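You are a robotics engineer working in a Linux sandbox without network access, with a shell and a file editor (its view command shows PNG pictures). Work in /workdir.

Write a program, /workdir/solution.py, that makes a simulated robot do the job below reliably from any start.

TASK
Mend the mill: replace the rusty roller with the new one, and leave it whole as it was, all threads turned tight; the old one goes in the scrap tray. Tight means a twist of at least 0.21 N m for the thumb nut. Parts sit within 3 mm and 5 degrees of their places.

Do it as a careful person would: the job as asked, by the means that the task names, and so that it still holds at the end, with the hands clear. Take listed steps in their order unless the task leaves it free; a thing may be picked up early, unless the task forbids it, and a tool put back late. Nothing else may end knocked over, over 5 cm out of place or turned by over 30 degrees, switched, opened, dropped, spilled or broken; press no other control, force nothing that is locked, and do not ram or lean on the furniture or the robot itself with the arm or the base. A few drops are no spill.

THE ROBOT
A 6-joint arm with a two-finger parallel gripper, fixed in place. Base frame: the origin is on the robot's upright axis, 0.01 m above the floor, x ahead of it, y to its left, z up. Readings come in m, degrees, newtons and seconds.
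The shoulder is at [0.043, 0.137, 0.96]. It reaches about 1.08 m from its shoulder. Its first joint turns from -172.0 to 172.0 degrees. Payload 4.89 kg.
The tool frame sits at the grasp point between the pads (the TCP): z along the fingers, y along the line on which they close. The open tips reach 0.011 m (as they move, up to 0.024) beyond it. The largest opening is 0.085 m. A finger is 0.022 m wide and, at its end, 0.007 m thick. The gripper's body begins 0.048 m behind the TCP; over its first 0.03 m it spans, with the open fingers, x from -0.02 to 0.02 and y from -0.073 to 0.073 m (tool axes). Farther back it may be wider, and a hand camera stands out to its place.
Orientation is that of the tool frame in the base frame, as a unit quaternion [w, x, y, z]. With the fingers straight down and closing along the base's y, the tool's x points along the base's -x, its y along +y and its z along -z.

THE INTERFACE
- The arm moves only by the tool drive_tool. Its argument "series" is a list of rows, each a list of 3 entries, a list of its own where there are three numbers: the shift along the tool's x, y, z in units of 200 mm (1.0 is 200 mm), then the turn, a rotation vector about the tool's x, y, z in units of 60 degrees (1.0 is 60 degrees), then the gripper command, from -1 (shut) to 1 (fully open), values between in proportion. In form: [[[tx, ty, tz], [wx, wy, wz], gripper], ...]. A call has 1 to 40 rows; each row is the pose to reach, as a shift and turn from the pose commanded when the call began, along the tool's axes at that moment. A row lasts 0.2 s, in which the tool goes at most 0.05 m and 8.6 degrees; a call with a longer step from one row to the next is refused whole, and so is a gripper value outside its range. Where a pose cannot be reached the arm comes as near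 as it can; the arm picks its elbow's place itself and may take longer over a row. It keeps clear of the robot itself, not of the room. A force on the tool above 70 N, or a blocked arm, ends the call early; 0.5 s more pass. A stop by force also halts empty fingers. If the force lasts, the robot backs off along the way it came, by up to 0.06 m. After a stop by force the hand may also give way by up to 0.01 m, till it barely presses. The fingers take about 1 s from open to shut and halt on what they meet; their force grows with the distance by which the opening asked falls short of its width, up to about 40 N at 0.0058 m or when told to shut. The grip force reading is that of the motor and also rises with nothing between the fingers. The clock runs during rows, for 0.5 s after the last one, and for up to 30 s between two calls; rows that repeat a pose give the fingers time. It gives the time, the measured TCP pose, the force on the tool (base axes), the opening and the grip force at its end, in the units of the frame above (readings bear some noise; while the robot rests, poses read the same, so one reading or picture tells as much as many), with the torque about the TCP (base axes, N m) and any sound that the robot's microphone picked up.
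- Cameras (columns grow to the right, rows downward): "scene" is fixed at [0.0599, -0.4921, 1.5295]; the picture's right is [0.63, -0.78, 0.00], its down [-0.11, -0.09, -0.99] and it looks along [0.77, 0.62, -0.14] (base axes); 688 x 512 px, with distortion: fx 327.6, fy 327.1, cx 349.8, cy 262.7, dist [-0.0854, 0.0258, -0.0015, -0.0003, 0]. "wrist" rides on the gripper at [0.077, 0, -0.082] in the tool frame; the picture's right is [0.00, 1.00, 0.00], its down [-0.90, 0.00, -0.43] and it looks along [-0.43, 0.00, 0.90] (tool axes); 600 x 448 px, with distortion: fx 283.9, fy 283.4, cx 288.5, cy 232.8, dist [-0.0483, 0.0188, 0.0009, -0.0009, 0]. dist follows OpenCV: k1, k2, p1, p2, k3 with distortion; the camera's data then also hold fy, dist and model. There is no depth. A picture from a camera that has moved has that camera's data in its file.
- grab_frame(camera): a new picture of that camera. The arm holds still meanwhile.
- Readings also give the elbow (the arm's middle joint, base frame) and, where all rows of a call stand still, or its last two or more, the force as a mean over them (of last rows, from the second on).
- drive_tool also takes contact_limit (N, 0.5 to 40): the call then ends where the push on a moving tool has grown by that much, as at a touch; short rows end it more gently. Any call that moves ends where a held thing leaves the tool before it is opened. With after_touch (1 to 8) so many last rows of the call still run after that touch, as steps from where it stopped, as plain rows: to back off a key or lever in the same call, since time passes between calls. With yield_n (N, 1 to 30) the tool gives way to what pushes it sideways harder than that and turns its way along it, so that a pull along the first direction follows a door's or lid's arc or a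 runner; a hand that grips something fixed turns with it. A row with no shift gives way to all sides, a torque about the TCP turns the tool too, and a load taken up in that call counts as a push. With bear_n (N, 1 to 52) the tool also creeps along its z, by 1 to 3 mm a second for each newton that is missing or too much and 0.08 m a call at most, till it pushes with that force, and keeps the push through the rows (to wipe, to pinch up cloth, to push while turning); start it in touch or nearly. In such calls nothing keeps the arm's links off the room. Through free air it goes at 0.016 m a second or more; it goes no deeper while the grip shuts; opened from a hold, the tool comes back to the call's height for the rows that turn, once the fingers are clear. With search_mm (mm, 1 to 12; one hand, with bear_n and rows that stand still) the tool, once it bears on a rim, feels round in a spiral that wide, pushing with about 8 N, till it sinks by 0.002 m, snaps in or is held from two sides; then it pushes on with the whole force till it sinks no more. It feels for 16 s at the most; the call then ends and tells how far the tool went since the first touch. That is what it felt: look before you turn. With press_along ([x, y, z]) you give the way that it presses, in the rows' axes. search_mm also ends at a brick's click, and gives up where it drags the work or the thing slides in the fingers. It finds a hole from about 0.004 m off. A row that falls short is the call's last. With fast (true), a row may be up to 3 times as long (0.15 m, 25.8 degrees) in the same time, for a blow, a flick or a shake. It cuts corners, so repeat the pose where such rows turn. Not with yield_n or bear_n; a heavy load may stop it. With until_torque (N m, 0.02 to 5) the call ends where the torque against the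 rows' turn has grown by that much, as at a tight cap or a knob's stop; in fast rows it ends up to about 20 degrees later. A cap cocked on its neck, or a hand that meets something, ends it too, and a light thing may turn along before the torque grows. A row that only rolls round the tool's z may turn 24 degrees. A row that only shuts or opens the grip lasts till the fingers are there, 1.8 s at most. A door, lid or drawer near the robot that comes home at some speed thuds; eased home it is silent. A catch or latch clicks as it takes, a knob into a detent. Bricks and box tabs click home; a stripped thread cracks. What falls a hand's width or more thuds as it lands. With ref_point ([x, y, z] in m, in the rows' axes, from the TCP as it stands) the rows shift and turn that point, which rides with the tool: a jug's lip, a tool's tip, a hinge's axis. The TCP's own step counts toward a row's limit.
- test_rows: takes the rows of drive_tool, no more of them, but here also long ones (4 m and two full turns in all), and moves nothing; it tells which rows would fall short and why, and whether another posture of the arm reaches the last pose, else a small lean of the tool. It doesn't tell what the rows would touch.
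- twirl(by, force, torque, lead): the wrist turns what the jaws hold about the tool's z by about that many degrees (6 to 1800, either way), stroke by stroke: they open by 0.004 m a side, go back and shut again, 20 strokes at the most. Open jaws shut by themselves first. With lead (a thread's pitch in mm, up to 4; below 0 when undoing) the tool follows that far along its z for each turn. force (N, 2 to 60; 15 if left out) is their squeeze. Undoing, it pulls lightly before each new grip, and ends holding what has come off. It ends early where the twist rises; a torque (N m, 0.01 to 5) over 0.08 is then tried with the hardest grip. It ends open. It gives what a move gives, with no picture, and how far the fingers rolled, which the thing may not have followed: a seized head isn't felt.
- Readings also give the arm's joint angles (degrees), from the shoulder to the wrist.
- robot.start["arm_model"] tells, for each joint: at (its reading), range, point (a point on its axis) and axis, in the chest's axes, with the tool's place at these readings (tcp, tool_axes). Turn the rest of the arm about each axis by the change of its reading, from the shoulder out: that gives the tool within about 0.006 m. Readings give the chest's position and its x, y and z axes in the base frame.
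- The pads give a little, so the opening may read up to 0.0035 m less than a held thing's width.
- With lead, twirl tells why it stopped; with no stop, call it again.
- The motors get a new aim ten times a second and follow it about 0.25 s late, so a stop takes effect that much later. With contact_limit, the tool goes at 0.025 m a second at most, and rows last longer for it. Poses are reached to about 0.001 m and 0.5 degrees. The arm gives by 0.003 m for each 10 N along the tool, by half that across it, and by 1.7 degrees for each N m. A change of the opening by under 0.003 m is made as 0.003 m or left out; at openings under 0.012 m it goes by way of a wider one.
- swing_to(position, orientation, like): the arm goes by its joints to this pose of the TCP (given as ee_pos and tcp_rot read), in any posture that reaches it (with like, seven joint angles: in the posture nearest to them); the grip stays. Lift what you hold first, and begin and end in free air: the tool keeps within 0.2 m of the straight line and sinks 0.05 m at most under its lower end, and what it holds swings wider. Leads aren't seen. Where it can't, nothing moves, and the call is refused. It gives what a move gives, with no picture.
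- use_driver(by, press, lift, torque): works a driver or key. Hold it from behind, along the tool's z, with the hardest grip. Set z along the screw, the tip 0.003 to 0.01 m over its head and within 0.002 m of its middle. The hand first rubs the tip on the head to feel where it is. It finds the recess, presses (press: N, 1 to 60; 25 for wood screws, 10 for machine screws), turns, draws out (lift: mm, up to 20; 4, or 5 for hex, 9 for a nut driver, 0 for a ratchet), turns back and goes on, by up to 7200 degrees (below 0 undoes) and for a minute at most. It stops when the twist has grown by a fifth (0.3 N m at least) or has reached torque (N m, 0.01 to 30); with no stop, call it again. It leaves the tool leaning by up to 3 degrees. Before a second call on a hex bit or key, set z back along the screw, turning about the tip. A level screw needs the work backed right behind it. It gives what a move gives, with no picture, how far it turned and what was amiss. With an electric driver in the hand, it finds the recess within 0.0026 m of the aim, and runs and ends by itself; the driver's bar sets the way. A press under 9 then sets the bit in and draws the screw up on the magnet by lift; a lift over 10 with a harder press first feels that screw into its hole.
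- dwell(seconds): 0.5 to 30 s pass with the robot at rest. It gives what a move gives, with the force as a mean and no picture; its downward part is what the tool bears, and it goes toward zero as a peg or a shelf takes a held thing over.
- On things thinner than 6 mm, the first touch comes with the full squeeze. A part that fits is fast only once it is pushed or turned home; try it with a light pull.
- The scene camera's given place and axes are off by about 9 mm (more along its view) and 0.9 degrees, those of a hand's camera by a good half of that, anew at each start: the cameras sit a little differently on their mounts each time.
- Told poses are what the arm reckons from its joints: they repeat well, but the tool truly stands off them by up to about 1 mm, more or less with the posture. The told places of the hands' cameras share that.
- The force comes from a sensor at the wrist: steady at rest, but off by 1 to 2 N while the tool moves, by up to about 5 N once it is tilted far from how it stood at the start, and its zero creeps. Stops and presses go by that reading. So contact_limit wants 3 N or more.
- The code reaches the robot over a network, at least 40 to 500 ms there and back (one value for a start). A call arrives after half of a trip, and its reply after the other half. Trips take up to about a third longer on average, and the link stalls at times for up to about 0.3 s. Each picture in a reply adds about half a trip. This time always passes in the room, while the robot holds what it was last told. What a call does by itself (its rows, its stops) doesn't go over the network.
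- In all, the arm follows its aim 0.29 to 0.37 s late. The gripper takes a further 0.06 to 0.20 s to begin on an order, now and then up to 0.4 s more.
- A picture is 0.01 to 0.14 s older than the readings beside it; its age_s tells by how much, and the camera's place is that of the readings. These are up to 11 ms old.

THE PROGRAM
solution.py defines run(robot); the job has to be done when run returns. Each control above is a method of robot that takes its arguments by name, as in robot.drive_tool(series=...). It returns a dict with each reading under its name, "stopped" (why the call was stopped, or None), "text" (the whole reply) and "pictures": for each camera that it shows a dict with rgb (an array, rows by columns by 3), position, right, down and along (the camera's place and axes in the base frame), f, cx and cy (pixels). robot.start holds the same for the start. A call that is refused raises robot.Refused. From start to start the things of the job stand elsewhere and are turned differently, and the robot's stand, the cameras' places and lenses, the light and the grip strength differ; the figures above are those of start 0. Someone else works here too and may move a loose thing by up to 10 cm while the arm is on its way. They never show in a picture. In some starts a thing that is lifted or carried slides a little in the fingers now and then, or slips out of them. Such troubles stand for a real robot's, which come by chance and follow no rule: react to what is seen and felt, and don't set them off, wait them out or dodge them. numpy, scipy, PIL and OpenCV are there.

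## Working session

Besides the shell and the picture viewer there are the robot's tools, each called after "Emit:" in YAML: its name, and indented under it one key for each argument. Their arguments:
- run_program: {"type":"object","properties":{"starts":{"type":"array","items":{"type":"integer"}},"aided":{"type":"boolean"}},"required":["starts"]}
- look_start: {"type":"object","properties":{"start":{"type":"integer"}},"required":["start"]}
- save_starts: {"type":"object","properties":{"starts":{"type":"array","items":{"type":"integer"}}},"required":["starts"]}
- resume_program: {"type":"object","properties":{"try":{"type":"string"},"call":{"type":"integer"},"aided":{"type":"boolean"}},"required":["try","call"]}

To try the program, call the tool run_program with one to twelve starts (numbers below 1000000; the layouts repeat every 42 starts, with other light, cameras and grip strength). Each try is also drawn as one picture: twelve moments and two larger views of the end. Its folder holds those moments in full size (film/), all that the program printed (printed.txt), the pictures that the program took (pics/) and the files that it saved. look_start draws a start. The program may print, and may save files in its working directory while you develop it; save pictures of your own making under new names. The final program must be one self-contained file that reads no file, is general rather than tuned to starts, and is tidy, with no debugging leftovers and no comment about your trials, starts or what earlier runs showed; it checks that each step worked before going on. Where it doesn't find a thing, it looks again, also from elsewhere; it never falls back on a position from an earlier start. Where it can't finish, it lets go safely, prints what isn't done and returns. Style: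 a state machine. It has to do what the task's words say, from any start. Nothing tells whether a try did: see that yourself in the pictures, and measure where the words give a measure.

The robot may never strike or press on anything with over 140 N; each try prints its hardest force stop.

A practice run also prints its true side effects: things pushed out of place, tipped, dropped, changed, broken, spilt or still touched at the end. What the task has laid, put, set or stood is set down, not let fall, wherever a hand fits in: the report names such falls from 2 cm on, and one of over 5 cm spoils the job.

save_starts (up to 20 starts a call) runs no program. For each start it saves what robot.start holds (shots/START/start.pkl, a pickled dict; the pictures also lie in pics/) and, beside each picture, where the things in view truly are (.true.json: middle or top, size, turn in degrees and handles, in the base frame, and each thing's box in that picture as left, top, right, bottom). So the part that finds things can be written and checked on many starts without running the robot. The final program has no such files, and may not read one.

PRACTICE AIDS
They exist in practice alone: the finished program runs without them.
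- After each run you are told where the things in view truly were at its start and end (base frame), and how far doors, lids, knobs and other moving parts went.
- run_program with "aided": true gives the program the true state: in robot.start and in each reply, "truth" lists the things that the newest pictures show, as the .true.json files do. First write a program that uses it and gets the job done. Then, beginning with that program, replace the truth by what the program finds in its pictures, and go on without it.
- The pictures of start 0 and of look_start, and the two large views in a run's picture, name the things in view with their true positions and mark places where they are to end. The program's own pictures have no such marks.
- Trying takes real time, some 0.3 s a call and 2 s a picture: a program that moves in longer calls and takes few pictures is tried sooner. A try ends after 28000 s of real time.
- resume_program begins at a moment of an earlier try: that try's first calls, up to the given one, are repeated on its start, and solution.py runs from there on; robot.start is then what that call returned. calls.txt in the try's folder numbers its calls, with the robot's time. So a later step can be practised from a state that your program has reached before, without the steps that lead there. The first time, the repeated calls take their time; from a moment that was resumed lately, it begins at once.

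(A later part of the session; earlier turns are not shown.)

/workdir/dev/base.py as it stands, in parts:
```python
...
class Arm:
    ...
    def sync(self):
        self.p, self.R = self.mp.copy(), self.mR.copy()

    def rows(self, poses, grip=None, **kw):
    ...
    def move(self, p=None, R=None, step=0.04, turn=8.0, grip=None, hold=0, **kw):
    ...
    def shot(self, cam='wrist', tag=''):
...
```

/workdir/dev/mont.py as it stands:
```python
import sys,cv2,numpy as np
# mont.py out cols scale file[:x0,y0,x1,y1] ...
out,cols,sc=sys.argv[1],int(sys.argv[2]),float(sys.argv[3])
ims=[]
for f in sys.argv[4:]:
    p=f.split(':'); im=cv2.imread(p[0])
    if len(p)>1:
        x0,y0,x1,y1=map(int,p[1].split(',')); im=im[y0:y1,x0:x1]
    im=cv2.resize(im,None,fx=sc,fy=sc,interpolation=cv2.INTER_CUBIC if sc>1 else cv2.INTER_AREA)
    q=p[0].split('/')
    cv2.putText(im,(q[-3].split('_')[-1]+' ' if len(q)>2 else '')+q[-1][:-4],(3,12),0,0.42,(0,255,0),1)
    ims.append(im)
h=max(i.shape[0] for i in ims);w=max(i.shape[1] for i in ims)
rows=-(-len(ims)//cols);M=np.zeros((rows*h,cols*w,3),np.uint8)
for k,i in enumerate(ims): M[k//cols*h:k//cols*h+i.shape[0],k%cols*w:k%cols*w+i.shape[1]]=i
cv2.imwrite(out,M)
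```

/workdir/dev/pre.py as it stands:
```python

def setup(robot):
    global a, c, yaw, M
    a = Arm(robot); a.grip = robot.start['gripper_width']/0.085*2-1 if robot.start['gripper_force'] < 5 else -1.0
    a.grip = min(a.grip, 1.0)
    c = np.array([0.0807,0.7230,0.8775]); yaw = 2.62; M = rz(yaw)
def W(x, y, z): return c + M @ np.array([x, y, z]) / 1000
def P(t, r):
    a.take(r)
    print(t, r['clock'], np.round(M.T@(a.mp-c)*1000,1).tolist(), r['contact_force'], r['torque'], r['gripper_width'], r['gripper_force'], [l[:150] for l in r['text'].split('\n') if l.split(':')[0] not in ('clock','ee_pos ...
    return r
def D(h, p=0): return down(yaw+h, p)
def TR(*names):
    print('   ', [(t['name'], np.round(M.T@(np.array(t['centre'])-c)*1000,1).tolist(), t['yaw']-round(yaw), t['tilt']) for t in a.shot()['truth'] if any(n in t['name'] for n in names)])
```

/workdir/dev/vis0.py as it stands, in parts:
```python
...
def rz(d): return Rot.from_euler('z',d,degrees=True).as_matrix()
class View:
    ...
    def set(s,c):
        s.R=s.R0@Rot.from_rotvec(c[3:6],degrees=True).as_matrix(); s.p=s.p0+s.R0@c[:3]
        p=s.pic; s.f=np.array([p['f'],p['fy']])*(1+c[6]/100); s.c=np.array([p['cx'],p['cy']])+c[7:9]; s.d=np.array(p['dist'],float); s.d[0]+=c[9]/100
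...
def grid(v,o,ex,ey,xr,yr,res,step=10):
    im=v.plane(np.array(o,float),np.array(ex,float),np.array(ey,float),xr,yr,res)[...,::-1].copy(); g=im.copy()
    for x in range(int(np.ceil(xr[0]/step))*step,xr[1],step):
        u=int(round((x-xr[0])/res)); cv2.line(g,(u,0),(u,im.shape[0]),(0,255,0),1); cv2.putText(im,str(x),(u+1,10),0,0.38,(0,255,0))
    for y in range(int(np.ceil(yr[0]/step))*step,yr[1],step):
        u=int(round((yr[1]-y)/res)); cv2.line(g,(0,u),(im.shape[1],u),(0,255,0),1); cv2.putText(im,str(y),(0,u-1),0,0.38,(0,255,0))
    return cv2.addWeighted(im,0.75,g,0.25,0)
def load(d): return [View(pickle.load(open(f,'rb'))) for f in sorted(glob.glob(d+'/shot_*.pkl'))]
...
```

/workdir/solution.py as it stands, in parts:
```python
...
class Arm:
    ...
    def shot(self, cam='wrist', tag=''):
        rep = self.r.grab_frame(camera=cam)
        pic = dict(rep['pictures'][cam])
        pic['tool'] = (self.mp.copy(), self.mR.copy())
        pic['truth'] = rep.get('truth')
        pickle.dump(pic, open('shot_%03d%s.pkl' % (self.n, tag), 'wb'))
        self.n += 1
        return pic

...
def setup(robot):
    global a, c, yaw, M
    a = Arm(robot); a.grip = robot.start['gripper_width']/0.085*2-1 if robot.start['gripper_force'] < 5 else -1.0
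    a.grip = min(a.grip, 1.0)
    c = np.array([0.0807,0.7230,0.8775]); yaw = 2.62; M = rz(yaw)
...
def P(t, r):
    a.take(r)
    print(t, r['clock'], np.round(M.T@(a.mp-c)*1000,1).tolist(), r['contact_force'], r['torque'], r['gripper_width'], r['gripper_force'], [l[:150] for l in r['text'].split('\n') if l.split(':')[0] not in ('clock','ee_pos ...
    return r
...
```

```bash
cd /workdir; cat > dev/ex6.py <<'E'

def run(robot):
    setup(robot)
    r = P('press', a.move(W(34,-17,29), step=0.001, contact_limit=20)); print(r['stopped'], r['joint angles'])
    P('dwell', robot.dwell(seconds=1.0)); a.sync()
    P('bear', a.rows([(a.p,a.R)]*8, bear_n=25)); print(a.last['stopped']); TR('bush')
    P('o', a.move(grip=0.045)); a.sync(); P('u', a.move(W(34,-17,80)))
    a.move(R=D(180)); a.move(R=D(270)); P('t', a.move(W(0,0,80), D(0), grip=0.08)); print(a.last['joint angles'])
    for tgt in (W(0,0,80), W(1,0,80), W(1,1,80), W(0,0,70)):
        for k in range(4):
            a.sync(); a.move(tgt, D(0)); print(np.round(M.T@(a.mp-tgt)*1000,2), np.round(Rot.from_matrix(D(0).T@a.mR).as_rotvec(degrees=True),2), end=' | ')
        print()
    a.shot()
    r = P('down', a.move(W(0,0,16), step=0.005, contact_limit=5)); a.shot()
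    if r['stopped']: return
    P('grip', a.move(grip=0.0)); a.shot()
    for z in (19, 24, 30, 36, 45, 60, 80):
        if P('up', a.move(W(0,0,z), step=0.002, hold=2, contact_limit=30))['stopped']: break
    TR('bush','roller','bridge')
E
cat dev/base.py dev/pre.py dev/ex6.py > solution.py
```

```text
(no output)
```

Emit:
resume_program:
  try: "009_start1"
  call: 96
  aided: true

```text
start 1: the program ran to its end; ended at 610 s after 28 calls; force stops 0; side effects: mill bridge is still touched; mill bush left is still touched; picture: runs/011_start1/film.png
truly, at the start (base frame, m): drive roller middle [0.08, 0.74, 0.836], turned 18.0 degrees; roller middle [0.047, 0.704, 0.825], turned 3.0 degrees; roller middle [0.183, 0.634, 0.81], turned -136.0 degrees; bridge plate middle [0.08, 0.723, 0.877], turned 3.0 degrees; bronze bush middle [0.047, 0.704, 0.882], turned 3.0 degrees; bronze bush middle [0.115, 0.708, 0.882], turned 3.0 degrees; mill crank middle [0.092, 0.701, 0.931], turned -72.0 degrees; thumb nut middle [-0.008, 0.719, 0.89], turned 3.0 degrees; thumb nut middle [0.168, 0.727, 0.89], turned 3.0 degrees; rusty roller middle [0.115, 0.708, 0.825], turned 3.0 degrees; scrap tray top [0.422, 0.75, 0.746], turned 5.0 degrees
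truly, at the end (base frame, m): drive roller middle [0.08, 0.74, 0.836], turned 18.0 degrees; roller middle [0.047, 0.704, 0.825], turned 3.0 degrees; roller middle [0.183, 0.634, 0.81], turned -136.0 degrees; bridge plate middle [0.08, 0.723, 0.877], turned 3.0 degrees; bronze bush middle [0.08, 0.739, 0.882], turned 3.0 degrees; bronze bush middle [0.047, 0.704, 0.882], turned 3.0 degrees; bronze bush middle [0.115, 0.708, 0.882], turned 3.0 degrees; thumb nut middle [-0.091, 0.766, 0.749], turned 141.0 degrees; thumb nut middle [0.247, 0.822, 0.749], turned 161.0 degrees; rusty roller middle [0.115, 0.708, 0.825], turned 3.0 degrees; scrap tray top [0.422, 0.75, 0.746], turned 5.0 degrees; scrap tray middle [0.422, 0.75, 0.757], turned 5.0 degrees; leaflet middle [-0.159, 0.953, 0.875], turned -12.0 degrees
press 577.2 [34.4, -16.8, 35.9] [-0.7, 0.7, 12.8] [-0.07, 0.06, 0.02] 0.0255 43.2 []
None [74.7, 34.0, 0.0, 79.7, 114.0, 90.1, -146.4]
dwell 578.8 [34.4, -16.8, 35.8] [-0.9, 0.8, 12.6] [-0.09, 0.0, 0.0] 0.0255 42.5 ['mean force: [-0.94, 0.57, 12.72]']
bear 581.2 [34.4, -16.5, 29.7] [0.0, -0.8, 23.0] [-0.07, 0.2, -0.02] 0.0255 42.9 ['mean force: [-0.62, -0.97, 19.96]']
None
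    [('bronze bush', [0.1, 17.0, 4.5], 0.0, 0), ('bronze bush', [34.6, -16.6, 4.5], 0.0, 0)]
o 583.6 [34.4, -16.7, 29.7] [1.5, -0.4, 1.0] [-0.05, 0.14, 0.03] 0.0456 0.1 ['mean force: [1.13, 0.06, 0.82]']
u 584.8 [34.0, -17.1, 68.8] [0.1, -0.3, 0.2] [0.02, 0.0, -0.02] 0.0456 0.1 []
t 591.0 [31.9, -16.1, 68.6] [0.1, -0.2, -0.6] [0.0, -0.01, 0.01] 0.0807 0.2 ['out of reach, approached as far as the arm can: row 1 (row 1: joint 6 at its end (1 is at the shoulder); short by 0.002 m and 7.0 degrees)']
[75.0, 32.7, 0.0, 76.5, 108.7, 90.5, -175.3]
[ 30.89 -16.23 -11.4 ] [ 2.0000e-02 -6.8000e-01  1.1225e+02] | [ 29.72 -15.47 -11.5 ] [ 2.0000e-02 -6.8000e-01  1.1225e+02] | [ 28.62 -15.42 -11.6 ] [ -0.52  -1.09 111.83] | [ 27.71 -15.68 -11.5 ] [ -0.52  -1.09 111.83] | 
[ 26.57 -14.48 -11.4 ] [ -0.52  -1.09 111.83] | [ 25.45 -14.72 -11.4 ] [ -0.52  -1.09 111.83] | [ 24.06 -14.56 -11.3 ] [ -0.77  -1.64 111.42] | [ 23.2  -13.72 -11.  ] [ -0.77  -1.64 111.58] | 
[ 22.19 -14.87 -11.1 ] [ -0.77  -1.64 111.58] | [ 22.19 -14.87 -11.1 ] [ -0.77  -1.63 111.  ] | [ 20.93 -13.92 -11.  ] [ -1.02  -2.31 111.  ] | [ 19.93 -13.97 -11.1 ] [ -0.89  -2.18 111.  ] | 
[ 19.85 -12.42  -1.  ] [ -0.89  -2.18 111.  ] | [ 19.25 -12.39  -1.  ] [ -1.43  -2.32 110.58] | [ 18.15 -12.44  -1.  ] [ -1.43  -2.32 110.58] | [ 17.2 -11.4  -0.8] [ -1.43  -2.32 110.58] | 
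down 610.1 [19.1, -12.3, 19.9] [0.1, 0.4, 1.3] [-0.06, -0.08, 0.0] 0.0807 0.4 ["stopped in row 11: the force on the tool changed by as much as was asked; the commanded pose now lies on the row's line, as far along as the tool got"]
```

```bash
cd /workdir; head -16 runs/011_start1/printed.txt | cut -c1-300
```

```text
press 577.2 [34.4, -16.8, 35.9] [-0.7, 0.7, 12.8] [-0.07, 0.06, 0.02] 0.0255 43.2 []
None [74.7, 34.0, 0.0, 79.7, 114.0, 90.1, -146.4]
dwell 578.8 [34.4, -16.8, 35.8] [-0.9, 0.8, 12.6] [-0.09, 0.0, 0.0] 0.0255 42.5 ['mean force: [-0.94, 0.57, 12.72]']
bear 581.2 [34.4, -16.5, 29.7] [0.0, -0.8, 23.0] [-0.07, 0.2, -0.02] 0.0255 42.9 ['mean force: [-0.62, -0.97, 19.96]']
None
    [('bronze bush', [0.1, 17.0, 4.5], 0.0, 0), ('bronze bush', [34.6, -16.6, 4.5], 0.0, 0)]
o 583.6 [34.4, -16.7, 29.7] [1.5, -0.4, 1.0] [-0.05, 0.14, 0.03] 0.0456 0.1 ['mean force: [1.13, 0.06, 0.82]']
u 584.8 [34.0, -17.1, 68.8] [0.1, -0.3, 0.2] [0.02, 0.0, -0.02] 0.0456 0.1 []
t 591.0 [31.9, -16.1, 68.6] [0.1, -0.2, -0.6] [0.0, -0.01, 0.01] 0.0807 0.2 ['out of reach, approached as far as the arm can: row 1 (row 1: joint 6 at its end (1 is at the shoulder); short by 0.002 m and 7.0 degrees)']
[75.0, 32.7, 0.0, 76.5, 108.7, 90.5, -175.3]
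[ 30.89 -16.23 -11.4 ] [ 2.0000e-02 -6.8000e-01  1.1225e+02] | [ 29.72 -15.47 -11.5 ] [ 2.0000e-02 -6.8000e-01  1.1225e+02] | [ 28.62 -15.42 -11.6 ] [ -0.52  -1.09 111.83] | [ 27.71 -15.68 -11.5 ] [ -0.52  -1.09 111.83] | 
[ 26.57 -14.48 -11.4 ] [ -0.52  -1.09 111.83] | [ 25.45 -14.72 -11.4 ] [ -0.52  -1.09 111.83] | [ 24.06 -14.56 -11.3 ] [ -0.77  -1.64 111.42] | [ 23.2  -13.72 -11.  ] [ -0.77  -1.64 111.58] | 
[ 22.19 -14.87 -11.1 ] [ -0.77  -1.64 111.58] | [ 22.19 -14.87 -11.1 ] [ -0.77  -1.63 111.  ] | [ 20.93 -13.92 -11.  ] [ -1.02  -2.31 111.  ] | [ 19.93 -13.97 -11.1 ] [ -0.89  -2.18 111.  ] | 
[ 19.85 -12.42  -1.  ] [ -0.89  -2.18 111.  ] | [ 19.25 -12.39  -1.  ] [ -1.43  -2.32 110.58] | [ 18.15 -12.44  -1.  ] [ -1.43  -2.32 110.58] | [ 17.2 -11.4  -0.8] [ -1.43  -2.32 110.58] | 
down 610.1 [19.1, -12.3, 19.9] [0.1, 0.4, 1.3] [-0.06, -0.08, 0.0] 0.0807 0.4 ["stopped in row 11: the force on the tool changed by as much as was asked; the commanded pose now lies on the row's line, as far along as the tool got"]
```

```bash
mkdir -p /workdir/src; cd /workdir; cat > src/a_head.py <<'E'
"""Mend the cane mill: swap the rusty roller for the new one.

Lengths are in mm, angles in degrees, forces in N.  The mill frame has its origin in the middle
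of the seated bridge plate, x along the plate towards the rusty roller's end, and z up.
"""
import cv2
import numpy as np
from scipy.ndimage import map_coordinates
from scipy.optimize import least_squares, minimize
from scipy.spatial.transform import Rotation

X, Y, Z = np.eye(3)


class Trouble(Exception):
    """A step did not work."""


class Slipped(Trouble):
    """The part has left the fingers."""


def vec(*values):
    return np.array(values, float)


def norm(v):
    return float(np.linalg.norm(v))


def unit(v):
    v = np.asarray(v, float)
    return v / np.maximum(np.linalg.norm(v, axis=-1, keepdims=True), 1e-9)


def wrap(angle, period=360.0):
    return (angle + period / 2) % period - period / 2


def rot(vector):
    return Rotation.from_rotvec(np.array(vector, float), degrees=True).as_matrix()


def rotvec(matrix):
    return Rotation.from_matrix(matrix).as_rotvec(degrees=True)


def bearing(v):
    return float(np.degrees(np.arctan2(v[1], v[0])))


def angle_between(a, b):
    return float(np.degrees(np.arccos(np.clip(unit(a) @ unit(b), -1, 1))))


def aligning(a, b):
    """The smallest rotation that takes direction a to direction b."""
    return rot(unit(np.cross(a, b)) * angle_between(a, b))


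def down(heading, pitch=0.0):
    """Tool axes with the fingers down and the camera facing `heading`; pitch swings the tips that way."""
    return rot(Z * heading) @ rot(-Y * pitch) @ np.diag([-1.0, 1.0, -1.0])


class Pose:
    """A place and axes.  `a @ b` chains poses; `a(points)` maps points out of the frame."""

    def __init__(self, p=(0, 0, 0), R=None):
        self.p = np.array(p, float)
        self.R = np.eye(3) if R is None else R

    def __call__(self, points):
        return np.asarray(points, float) @ self.R.T + self.p

    def __matmul__(self, other):
        return Pose(self(other.p), self.R @ other.R)

    def inv(self):
        return Pose(-self.p @ self.R, self.R.T)

    def shifted(self, by):
        return Pose(self.p + by, self.R)

    def raised(self, height):
        return self.shifted(Z * height)

    def at_height(self, z):
        return self.raised(z - self.p[2])

    def spun(self, angle):
        return Pose(self.p, self.R @ rot(Z * angle))

    @property
    def axis(self):
        return self.R[:, 2]

    @property
    def yaw(self):
        return bearing(self.R[:, 0])

    @property
    def tilt(self):
        return angle_between(self.axis, Z)
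E
cat > src/b_arm.py <<'E'


# ---------------------------------------------------------------- the arm

class Kinematics:
    """Closed-form joint angles for the posture that the arm starts in."""

    def __init__(self, start):
        model = start['arm_model']
        point, axis = np.array(model['point']) * 1000, np.array(model['axis'])
        self.origin = np.array(start['chest position']) * 1000 + point[0]
        across = axis[1]

        def span(a, b):
            return norm(np.cross(b - a, across))

        self.upper, self.fore = span(point[1], point[3]), span(point[3], point[4])
        self.side = float((point[5] - point[0]) @ across)
        self.knuckle = abs(float((point[6] - point[5]) @ axis[5]))
        self.hand = abs(float((np.array(model['tcp']) * 1000 - point[5]) @ axis[6]))

    def solve(self, pose):
        """Joint angles, the reach to spare and the joints' places, or None."""
        wrist = pose.p - self.hand * pose.axis - self.origin
        radius = norm(wrist[:2])
        if radius < self.side + 60:
            return None
        swing = bearing(wrist) - np.degrees(np.arcsin(self.side / radius))
        out, across = rot(Z * swing).T[:2]
        knuckle = unit(np.cross(pose.axis, across))
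        end = wrist - self.knuckle * knuckle - self.side * across
        length = norm(end)
        reach = min(length, self.upper + self.fore)
        lift = np.arctan2(end[2], end @ out) + np.arccos(
            np.clip((self.upper ** 2 + reach ** 2 - self.fore ** 2) / (2 * self.upper * reach), -1, 1))
        elbow = self.upper * (np.cos(lift) * out + np.sin(lift) * Z)
        fore = end - elbow
        nod = 90 + np.degrees(np.arctan2(knuckle[2], knuckle @ out) - np.arctan2(fore[2], fore @ out))
        return dict(swing=wrap(swing), nod=nod, bend=angle_between(across, pose.axis),
                    roll=np.degrees(np.arctan2(pose.R[:, 1] @ knuckle, -pose.R[:, 0] @ knuckle)),
                    spare=self.upper + self.fore - length, length=length,
                    chain=self.origin + np.array([elbow, end, end + self.side * across, wrist]))

    def reaches(self, pose, spare=3.0, roll=172.0):
        s = self.solve(pose)
        return bool(s and s['spare'] > spare and s['length'] > 300 and abs(s['swing']) < 165
                    and 35 < s['bend'] < 145 and 10 < s['nod'] < 235 and abs(s['roll']) <= roll)


class Arm:
    """Moves of the tool in the base frame; every reply is checked."""

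    def __init__(self, robot):
        self.robot = robot
        self.kin = Kinematics(robot.start)
        self.read(robot.start)
        self.aim = self.pose
        self.opening = 0.0 if self.squeeze > 10 else min(self.width, 85.0)

    def read(self, reply):
        w, x, y, z = reply['tcp_rot']
        self.pose = Pose(np.array(reply['ee_pos']) * 1000, Rotation.from_quat([x, y, z, w]).as_matrix())
        self.force = np.array(reply.get('mean force', reply['contact_force']), float)
        self.torque = np.array(reply['torque'], float)
        self.width = reply['gripper_width'] * 1000
        self.squeeze = reply['gripper_force']
        self.roll = reply['joint angles'][-1]
        self.text = reply['text']
        self.stopped = reply['stopped'] or ''
        self.fell_short = 'out of reach' in self.text

    def drive(self, poses, **options):
        """Runs the poses as rows; true if they ran to their end."""
        for first in range(0, len(poses), 40):
            part = poses[first:first + 40]
            steps = [self.aim.inv() @ pose for pose in part]
            rows = [[(s.p / 200).tolist(), (rotvec(s.R) / 60).tolist(), self.opening / 42.5 - 1] for s in steps]
            self.read(self.robot.drive_tool(series=rows, **options))
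            if self.stopped or self.fell_short:
                self.aim = self.pose
                if 'left the tool' in self.stopped:
                    raise Slipped('the part slipped out of the fingers')
                return False
            self.aim = part[-1]
        return True

    def path(self, goal, step, turn):
        """Rows along the straight line, with the wrist rolling the way that its range allows."""
        start = self.aim
        solved = self.kin.solve(goal)
        spin = (solved['roll'] if solved else self.roll) - self.roll
        lean = rotvec(goal.R @ rot(-Z * spin) @ start.R.T)
        whole = max(norm(lean + spin * rot(lean * t) @ start.axis) for t in (0, 0.5, 1))
        count = max(1, int(np.ceil(max(norm(goal.p - start.p) / step, whole / turn))))
        shares = np.arange(1, count + 1) / count
        if step > 10 and count > 1:
            shares = np.r_[0.3 / count, shares[:-1], 1 - 0.3 / count, 1]
        return [Pose(start.p + t * (goal.p - start.p), rot(lean * t) @ start.R @ rot(Z * spin * t)) for t in shares]

    def go(self, goal, step=35.0, turn=8.0, within=2.0):
        """A move through free air, trimmed until the tool reads `within` so many mm of the goal."""
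        for attempt in range(5):
            if not self.drive(self.path(goal, step, turn)):
                raise Trouble('a move ended early: ' + (self.stopped or 'out of reach'))
            error = self.pose.inv() @ goal
            if norm(error.p) <= within and norm(rotvec(error.R)) <= max(within * 0.6, 0.25):
                return
            if attempt < 4:
                self.aim = self.pose

    def feel(self, goal, limit=5.0, step=2.0):
        """A guarded move; true if it met something."""
        rows = self.path(goal, step, 2.0)
        done = self.drive(rows + rows[-1:], contact_limit=limit)
        if self.fell_short:
            raise Trouble('a guarded move is out of reach')
        return not done

    def nudge(self, by, step=2.0, rest=2):
        """Shifts the aim whatever the tool bears, and lets the force settle."""
        rows = self.path(self.aim.shifted(by), step, 8.0)
        return self.drive(rows + rows[-1:] * rest)

    def jaws(self, opening):
        self.opening = float(np.clip(opening, 0, 85))
        self.drive([self.aim] * 3)

    def picture(self, camera='wrist'):
        return self.robot.grab_frame(camera=camera)['pictures'][camera]
E
cat > dev/pre.py <<'E'

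import pickle
np.set_printoptions(suppress=True, linewidth=200, precision=2)
def setup(robot):
    global a, MILL, N
    a = Arm(robot); N = [0]
    MILL = Pose([80.7,723.0,877.5], rot(Z*2.62))
def W(x, y, z, h=None, p=0):
    q = MILL @ Pose([x,y,z], down(h or 0, p))
    return q if h is not None else Pose(q.p, a.aim.R)
def P(t, r=None):
    q = MILL.inv() @ a.pose
    print(t, r, q.p.round(1), 'F', a.force.round(1), a.torque, round(a.width,1), [l[:120] for l in a.text.split('\n') if l.split(':')[0] not in ('clock','mean force','ee_pos','tcp_rot','contact_force','torque','gripper_width','gripper_force','joint angles','elbow','chest position','chest axes',"joints allow a turn about the tool's z of")])
def shot():
    rep = a.robot.grab_frame(camera='wrist'); pic = dict(rep['pictures']['wrist']); pic['tool'] = (a.pose.p/1000, a.pose.R); pic['truth'] = rep.get('truth'); pic['width'] = a.width
    pickle.dump(pic, open('shot_%03d.pkl' % N[0], 'wb')); N[0] += 1
    return pic
def TR(*names):
    print('   ', [(t['name'], MILL.inv()(np.array(t['centre'])*1000).round(1).tolist(), t['yaw']-3, t['tilt']) for t in shot()['truth'] if any(n in t['name'] for n in names) and 'centre' in t])
E
cat > dev/ex6.py <<'E'

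def run(robot):
    setup(robot)
    print(a.kin.solve(a.pose), robot.start['joint angles'])
    P('bear', a.drive([a.aim]*8, bear_n=25)); a.aim = a.pose
    for k in range(4): P('unload', a.nudge(Z*3))
    a.jaws(45); P('open'); a.aim = a.pose
    a.go(W(34,-17,80)); a.opening = 75; a.go(W(-17,0,80,0))
    for tgt in (W(-17,0,80,0), W(-16,0,80,0), W(-16,1,80,0), W(-17,0,70,0)):
        for k in range(4):
            a.aim = a.pose; a.go(tgt, within=9); e = tgt.inv() @ a.pose; print(e.p, rotvec(e.R), end=' | ')
        print()
    shot()
    r = a.feel(W(-17,0,16), step=5); P('down', r); shot()
    if r: return
    a.jaws(0); P('grip'); shot()
    for z in (19, 24, 30, 36, 45, 60, 80):
        r = a.feel(W(-17,0,z), limit=30); P('up', r)
        if r: break
    TR('bush','roller','bridge')
E
cat src/a_head.py src/b_arm.py dev/pre.py dev/ex6.py > solution.py
```

```text
(no output)
```

Emit:
resume_program:
  try: "009_start1"
  call: 96
  aided: true

```text
start 1: the program ran to its end; ended at 629 s after 37 calls; force stops 0; side effects: mill bridge is still touched; picture: runs/012_start1/film.png
truly, at the start (base frame, m): drive roller middle [0.08, 0.74, 0.836], turned 18.0 degrees; roller middle [0.047, 0.704, 0.825], turned 3.0 degrees; roller middle [0.183, 0.634, 0.81], turned -136.0 degrees; bridge plate middle [0.08, 0.723, 0.877], turned 3.0 degrees; bronze bush middle [0.047, 0.704, 0.882], turned 3.0 degrees; bronze bush middle [0.115, 0.708, 0.882], turned 3.0 degrees; mill crank middle [0.092, 0.701, 0.931], turned -72.0 degrees; thumb nut middle [-0.008, 0.719, 0.89], turned 3.0 degrees; thumb nut middle [0.168, 0.727, 0.89], turned 3.0 degrees; rusty roller middle [0.115, 0.708, 0.825], turned 3.0 degrees; scrap tray top [0.422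, 0.75, 0.746], turned 5.0 degrees
truly, at the end (base frame, m): roller middle [0.047, 0.704, 0.825], turned 3.0 degrees; roller middle [0.183, 0.634, 0.81], turned -136.0 degrees; bridge plate middle [0.08, 0.724, 0.941], turned 3.0 degrees; bronze bush middle [0.079, 0.741, 0.946], turned 3.0 degrees; bronze bush middle [0.047, 0.705, 0.946], turned 3.0 degrees; bronze bush middle [0.115, 0.708, 0.946], turned 3.0 degrees; mill crank middle [-0.095, 0.635, 0.772], turned -73.0 degrees; thumb nut middle [-0.091, 0.766, 0.749], turned 141.0 degrees; thumb nut middle [0.247, 0.822, 0.749], turned 161.0 degrees; rusty roller middle [0.115, 0.708, 0.825], turned 3.0 degrees; scrap tray top [0.422, 0.75, 0.746], turned 5.0 degrees; leaflet middle [-0.159, 0.953, 0.875], turned -12.0 degrees; scrap tray middle [0.422, 0.75, 0.757], turned 5.0 degrees
{'swing': np.float64(74.67516996230646), 'nod': np.float64(113.15327938486503), 'bend': 90.15993788799545, 'roll': np.float64(-146.2893876904449), 'spare': 187.75475109133913, 'length': 629.2460009886272, 'chain': array([[ 122.56,  228.39, 1313.21],
       [ 217.79,  575.91, 1158.92],
       [  88.55,  611.33, 1158.92],
       [ 114.98,  707.78, 1158.88]])} [74.7, 33.9, 0.0, 79.3, 113.1, 90.2, -146.3]
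bear True [ 34.5 -16.6  29.9] F [-0.8 -1.  15.7] [-0.08 -0.01 -0.11] 25.5 []
unload True [ 34.5 -16.6  29.8] F [-1.1  0.1 16.6] [ 0.04 -0.01 -0.06] 25.5 []
unload True [ 34.5 -16.6  29.8] F [-0.8  1.4 10.5] [ 0.03  0.   -0.05] 25.5 []
unload True [ 34.5 -16.6  29.9] F [-0.6  2.6  4.5] [0.03 0.01 0.  ] 25.5 []
unload True [ 34.5 -17.1  29.9] F [-0.1  2.5 -1.3] [0.09 0.02 0.02] 25.5 []
open None [ 34.2 -17.1  31.2] F [-0.1  0.5  0.1] [-0.05 -0.04 -0.01] 45.6 []
[ 0.02 -0.12 -0.9 ] [-0.22 -0.35 -0.13] | [ 0.12 -0.02  0.3 ] [0.22 0.23 0.33] | [0.11 0.18 0.  ] [ 0.01 -0.34 -0.24] | [0.01 0.18 0.  ] [0.11 0.23 0.21] | 
[ 0.05 -0.77 -0.1 ] [-0.23  0.22 -0.13] | [0.51 0.15 0.2 ] [ 0.12 -0.23 -0.13] | [-0.8  0.3  0. ] [ 0.   -0.11 -0.13] | [0.31 0.05 0.  ] [0.11 0.35 0.33] | 
[ 0.42 -1.05 -0.1 ] [-0.46 -0.13 -0.13] | [-0.54  0.31  0.  ] [ 0.01 -0.23 -0.24] | [-0.64  0.3   0.  ] [0.11 0.35 0.33] | [0.47 0.05 0.1 ] [ 0.   -0.11 -0.13] | 
[ 0.63 -0.19 -0.2 ] [ 0.   -0.11 -0.13] | [-0.57 -0.25 -0.4 ] [ 0.   -0.11  0.33] | [ 0.33 -0.31  0.6 ] [ 0.11  0.35 -0.13] | [ 0.28  0.79 -0.3 ] [ 0.   -0.11 -0.13] | 
down False [-16.4   1.1  16.2] F [0.8 0.1 0.8] [-0.03  0.09  0.02] 75.6 []
grip None [-16.3   0.4  15.9] F [ 0.8 -0.8  0.5] [-0.02  0.06  0.01] 57.9 []
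up False [-16.4   0.4  17.4] F [ 0.5 -0.5 -4.9] [0.   0.12 0.01] 57.9 []
up False [-16.7   0.4  24.2] F [-0.5 -0.5 -4.5] [ 0.05 -0.02 -0.02] 57.9 []
up False [-16.3   0.3  29.8] F [ 0.3 -0.4 -5.5] [-0.02  0.06  0.  ] 57.9 []
up False [-16.6   0.6  36.6] F [-0.1 -0.1 -5. ] [0.01 0.04 0.  ] 57.9 []
up False [-16.7   0.7  45.6] F [ 0.9  0.2 -5.1] [-0.05  0.19  0.  ] 57.9 []
up False [-16.6   0.9  59.7] F [-0.1 -0.1 -5.5] [-0.01  0.05 -0.01] 57.9 []
up False [-16.9   0.9  80. ] F [-0.1 -0.3 -5. ] [ 0.03  0.04 -0.01] 57.9 []
    [('roller', [98.1, -93.6, -67.5], -139.0, 0), ('bridge plate', [-0.7, 1.0, 63.5], 0.0, 0), ('bronze bush', [-0.9, 18.1, 68.5], 0.0, 0), ('bronze bush', [-34.5, -16.4, 68.5], 0.0, 0), ('bronze bush', [33.6, -16.6, 68.5], 0.0, 0)]
```

```bash
cd /workdir; head -14 runs/012_start1/printed.txt | cut -c1-300
```

```text
{'swing': np.float64(74.67516996230646), 'nod': np.float64(113.15327938486503), 'bend': 90.15993788799545, 'roll': np.float64(-146.2893876904449), 'spare': 187.75475109133913, 'length': 629.2460009886272, 'chain': array([[ 122.56,  228.39, 1313.21],
       [ 217.79,  575.91, 1158.92],
       [  88.55,  611.33, 1158.92],
       [ 114.98,  707.78, 1158.88]])} [74.7, 33.9, 0.0, 79.3, 113.1, 90.2, -146.3]
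bear True [ 34.5 -16.6  29.9] F [-0.8 -1.  15.7] [-0.08 -0.01 -0.11] 25.5 []
unload True [ 34.5 -16.6  29.8] F [-1.1  0.1 16.6] [ 0.04 -0.01 -0.06] 25.5 []
unload True [ 34.5 -16.6  29.8] F [-0.8  1.4 10.5] [ 0.03  0.   -0.05] 25.5 []
unload True [ 34.5 -16.6  29.9] F [-0.6  2.6  4.5] [0.03 0.01 0.  ] 25.5 []
unload True [ 34.5 -17.1  29.9] F [-0.1  2.5 -1.3] [0.09 0.02 0.02] 25.5 []
open None [ 34.2 -17.1  31.2] F [-0.1  0.5  0.1] [-0.05 -0.04 -0.01] 45.6 []
[ 0.02 -0.12 -0.9 ] [-0.22 -0.35 -0.13] | [ 0.12 -0.02  0.3 ] [0.22 0.23 0.33] | [0.11 0.18 0.  ] [ 0.01 -0.34 -0.24] | [0.01 0.18 0.  ] [0.11 0.23 0.21] | 
[ 0.05 -0.77 -0.1 ] [-0.23  0.22 -0.13] | [0.51 0.15 0.2 ] [ 0.12 -0.23 -0.13] | [-0.8  0.3  0. ] [ 0.   -0.11 -0.13] | [0.31 0.05 0.  ] [0.11 0.35 0.33] | 
[ 0.42 -1.05 -0.1 ] [-0.46 -0.13 -0.13] | [-0.54  0.31  0.  ] [ 0.01 -0.23 -0.24] | [-0.64  0.3   0.  ] [0.11 0.35 0.33] | [0.47 0.05 0.1 ] [ 0.   -0.11 -0.13] | 
[ 0.63 -0.19 -0.2 ] [ 0.   -0.11 -0.13] | [-0.57 -0.25 -0.4 ] [ 0.   -0.11  0.33] | [ 0.33 -0.31  0.6 ] [ 0.11  0.35 -0.13] | [ 0.28  0.79 -0.3 ] [ 0.   -0.11 -0.13] | 
```

```bash
cd /workdir; tail -1 runs/012_start1/calls.txt; cat > dev/ex7.py <<'E'

def run(robot):
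    setup(robot)
    a.go(W(-67,-140,80,0)); a.go(W(-67,-140,-100,0)); P('set', a.feel(W(-67,-140,-120,0), limit=8))
    a.jaws(75); a.aim = a.pose; a.go(W(-67,-140,100,0)); TR('bridge')
    a.go(W(0,60,90,90)); TR('roller')
    a.go(W(-20,0,90,180)); shot()
    a.go(W(0,-90,90,90,20)); a.go(W(0,-100,50,90,50)); shot(); a.go(W(0,-90,90,90,20))
    a.opening = 30; a.go(W(34,-17,80,135)); a.go(W(34,-17,50,135), within=0.5); shot()
    r = a.feel(W(34,-17,18)); P('down', r)
    if r: return
    a.jaws(0); P('grip'); shot()
    for z in (22, 28, 36, 50):
        r = a.feel(W(34,-17,z), limit=30); P('up', r)
    TR('roller')
    a.go(W(34,-17,150)); TR('roller')
    a.go(W(100,100,150, 135)); a.go(W(100,100,20)); P('set', a.feel(W(100,100,-10), limit=8)); a.jaws(30); a.aim = a.pose
    a.go(W(100,100,90)); TR('roller')
    a.opening = 85; a.go(W(34,30,70,90)); TR('roller')
    a.go(W(34,-70,90,90,20)); a.go(W(34,-80,50,90,40)); shot(); a.go(W(34,-70,90,90,20))
    a.go(W(245,0,90,90)); a.go(W(245,10,-40,90)); shot(); a.go(W(245,-60,-40,90,30)); shot();  a.go(W(245,0,90,90)); a.go(W(345,50,50,90)); shot()
E
cat src/a_head.py src/b_arm.py dev/pre.py dev/ex7.py > solution.py
```

```text
133 628.5 s grab_frame
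```

Emit:
resume_program:
  try: "012_start1"
  call: 133
  aided: true

```text
start 1: the program ran to its end; ended at 705 s after 47 calls; force stops 0; side effects: none; picture: runs/013_start1/film.png
truly, at the start (base frame, m): drive roller middle [0.08, 0.74, 0.836], turned 18.0 degrees; roller middle [0.047, 0.704, 0.825], turned 3.0 degrees; roller middle [0.183, 0.634, 0.81], turned -136.0 degrees; bridge plate middle [0.08, 0.723, 0.877], turned 3.0 degrees; bronze bush middle [0.047, 0.704, 0.882], turned 3.0 degrees; bronze bush middle [0.115, 0.708, 0.882], turned 3.0 degrees; mill crank middle [0.092, 0.701, 0.931], turned -72.0 degrees; thumb nut middle [-0.008, 0.719, 0.89], turned 3.0 degrees; thumb nut middle [0.168, 0.727, 0.89], turned 3.0 degrees; rusty roller middle [0.115, 0.708, 0.825], turned 3.0 degrees; scrap tray top [0.422, 0.75, 0.746], turned 5.0 degrees
truly, at the end (base frame, m): drive roller middle [0.08, 0.74, 0.836], turned 18.0 degrees; roller middle [0.047, 0.704, 0.825], turned 3.0 degrees; roller middle [0.183, 0.634, 0.81], turned -136.0 degrees; bridge plate middle [0.037, 0.581, 0.748], turned 3.0 degrees; bronze bush middle [0.036, 0.598, 0.753], turned 3.0 degrees; bronze bush middle [0.004, 0.563, 0.753], turned 3.0 degrees; bronze bush middle [0.072, 0.566, 0.753], turned 3.0 degrees; mill crank middle [-0.095, 0.635, 0.772], turned -73.0 degrees; thumb nut middle [-0.091, 0.766, 0.749], turned 141.0 degrees; thumb nut middle [0.247, 0.822, 0.749], turned 161.0 degrees; rusty roller middle [0.177, 0.827, 0.81], turned 3.0 degrees; scrap tray top [0.422, 0.75, 0.746], turned 5.0 degrees; scrap tray middle [0.422, 0.75, 0.757], turned 5.0 degrees
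set True [ -66.4 -139.5 -112.9] F [ 0.8 -0.2 -2.3] [-0.02  0.15  0.01] 57.9 ["stopped in row 10: the force on the tool changed by as much as was asked; the commanded pose now lies on the row's line,"]
    [('bridge plate', [-50.1, -139.9, -129.5], 0.0, 0)]
    [('drive roller', [0.1, 17.0, -41.5], 15.0, 0), ('roller', [-34.5, -17.4, -52.5], 0.0, 0), ('roller', [98.1, -93.6, -67.5], -139.0, 0), ('rusty roller', [33.6, -16.6, -52.5], 0.0, 0)]
down False [ 34.4 -17.   17.5] F [ 0.4 -0.3  0.5] [0.01 0.03 0.03] 29.7 []
grip None [ 34.2 -17.1  17.5] F [-0.1 -0.6  0.2] [0.02 0.02 0.03] 11.7 []
up False [ 34.3 -17.   19.4] F [ 0.8  0.6 -5. ] [-0.1   0.08  0.01] 11.7 []
up False [ 34.4 -16.9  27.8] F [ 0.1 -0.2 -6.5] [ 0.   -0.02 -0.01] 11.7 []
up False [ 34.2 -17.3  35.7] F [ 0.8 -0.1 -6.6] [-0.02  0.07 -0.01] 11.7 []
up False [ 34.2 -16.9  50.3] F [ 0.4 -0.2 -7.2] [ 0.02  0.02 -0.02] 11.7 []
    [('drive roller', [0.1, 17.0, -41.5], 15.0, 0), ('roller', [-34.5, -17.4, -52.5], 0.0, 0), ('roller', [98.1, -93.6, -67.5], -139.0, 0), ('rusty roller', [33.6, -16.6, -19.5], 0.0, 0)]
    [('roller', [-34.5, -17.4, -52.5], 0.0, 0), ('roller', [98.1, -93.6, -67.5], -139.0, 0), ('rusty roller', [33.6, -16.6, 79.5], 0.0, 0)]
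set True [101.2  99.6   2.4] F [ 0.6 -0.1 -5. ] [0.03 0.02 0.01] 11.7 ["stopped in row 13: the force on the tool changed by as much as was asked; the commanded pose now lies on the row's line,"]
    [('drive roller', [0.1, 17.0, -41.5], 15.0, 0), ('roller', [-34.5, -17.4, -52.5], 0.0, 0), ('roller', [98.1, -93.6, -67.5], -139.0, 0), ('rusty roller', [101.0, 99.5, -67.5], 0.0, 0)]
    [('drive roller', [0.1, 17.0, -41.5], 15.0, 0), ('roller', [-34.5, -17.4, -52.5], 0.0, 0), ('roller', [98.1, -93.6, -67.5], -139.0, 0), ('rusty roller', [101.0, 99.5, -67.5], 0.0, 0)]
```

```bash
cd /workdir; R=runs/013_start1; python3 dev/mont.py /tmp/a.png 3 1 $(ls runs/012_start1/pics/*_wrist.png | tail -1):50,0,550,400 $(ls $R/pics/*_wrist.png | tail -14 | sed -n '2p;4p;6p;10,14p' | sed 's/$/:50,0,550,400/')
```

```text
(no output)
```

View /tmp/a.png

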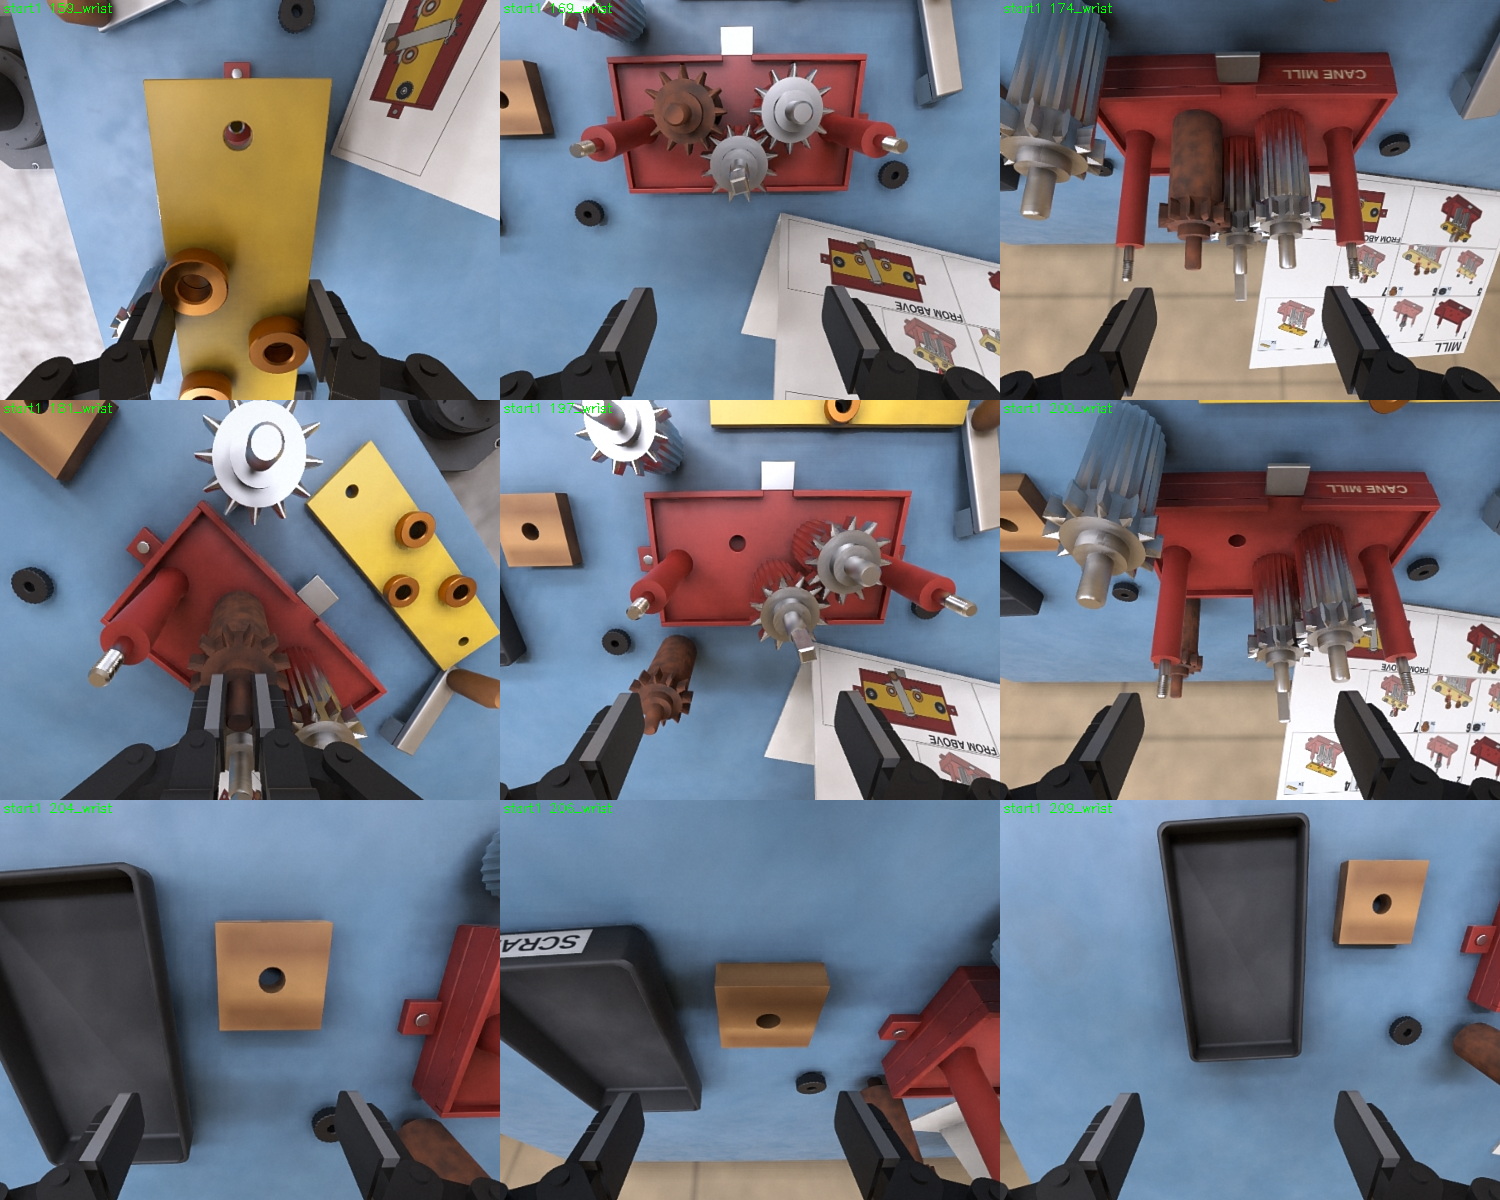

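```bash
cd /workdir; cat > dev/m1.py <<'E'
import sys; sys.path.insert(0,'dev')
from vis0 import *
x=np.load('dev/x1.npy'); M=rz(x[3])
def L(d):
    vs=load(d)
    for v in vs: v.set(x[4:14])
    return vs
def W(*p): return M@np.array(p,float)+x[:3]
def side(v,px,py,xr,zr,res=0.2):
    o=W(px,py,0); d=o-v.p; d[2]=0; d/=np.linalg.norm(d)
    return grid(v,o,np.cross(d,[0,0,1]),[0,0,1],xr,zr,res)
def top(v,z,xr,yr,res=0.2): return grid(v,W(0,0,z),M[:,0],M[:,1],xr,yr,res)
def row(ims):
    h=max(i.shape[0] for i in ims); return np.hstack([np.pad(i,((0,h-i.shape[0]),(0,4),(0,0))) for i in ims])
def col(ims):
    h=max(i.shape[1] for i in ims); return np.vstack([np.pad(i,((0,4),(0,h-i.shape[1]),(0,0))) for i in ims])
if __name__=='__main__':
    B=L('runs/006_start1'); C=L('runs/013_start1'); D=L('runs/012_start1')
    cv2.imwrite('/tmp/a.png',col([row([side(B[6],98,-93.6,(-35,35),(-140,10)),side(C[3],88,0,(-20,20),(-120,30)),col([side(B[1],0,17,(-20,100),(0,100)),top(C[1],38,(-20,20),(0,35),0.14)]),col([top(C[1],-16,(-10,65),(-50,30),.25),top(C[9],-107,(20,50),(-30,0),.1)])]),row([top(C[13],-110,(190,410),(-100,120),.6),top(C[11],-119,(200,290),(-70,10),.25),top(C[9],-101,(-135,135),(-80,70),.42)])]))
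E
python3 dev/m1.py
```

```text
(no output)
```

View /tmp/a.png

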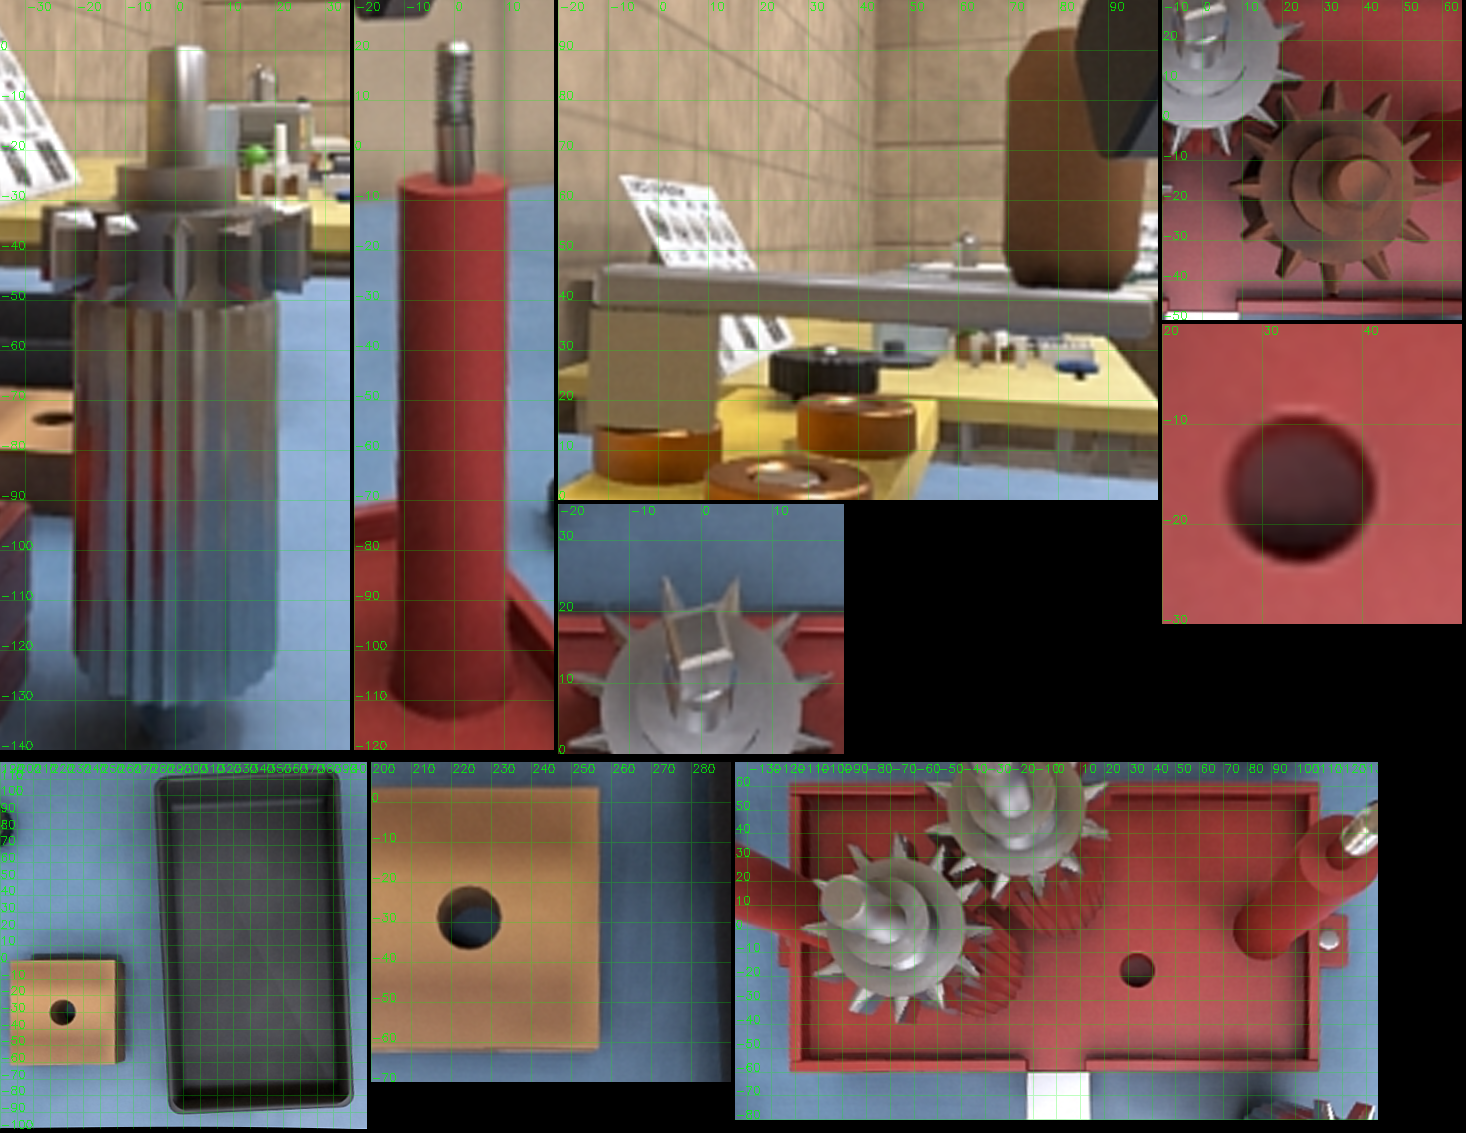

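```bash
cd /workdir; tail -1 runs/013_start1/calls.txt; cat > dev/ex8.py <<'E'

def run(robot):
    setup(robot)
    a.opening = 32; a.go(W(98,-93.6,90,135)); a.go(W(98,-93.6,40), within=0.5)
    P('down', a.feel(W(98,-93.6,2)))
    a.jaws(0); P('grip'); a.go(W(98,-93.6,60)); TR('roller')
    a.go(W(45,-28,55,139)); a.go(W(34,-17,45), within=0.5); TR('roller')
    for z in (38, 34, 31, 28, 24, 20, 16, 12):
        r = a.feel(W(34,-17,z), limit=10, step=1); P('in', r)
    TR('roller')
    a.jaws(30); a.aim = a.pose; a.go(W(34,-17,90)); TR('roller')
    a.opening = 75; a.go(W(-67,-140,90,0)); a.go(W(-67,-140,-95)); a.feel(W(-67,-140,-113)); a.jaws(0); a.go(W(-67,-140,80)); a.go(W(-17,0,80)); a.go(W(-17,0,65), within=0.5); TR('bridge')
    for z in (56, 46, 40, 34, 28, 22, 16, 12):
        r = a.feel(W(-17,0,z), limit=10, step=1); P('in', r)
    a.jaws(75); a.aim = a.pose; a.go(W(-17,0,100)); TR('bridge','bush','roller')
E
cat src/a_head.py src/b_arm.py dev/pre.py dev/ex8.py > solution.py
```

```text
180 705.0 s grab_frame
```

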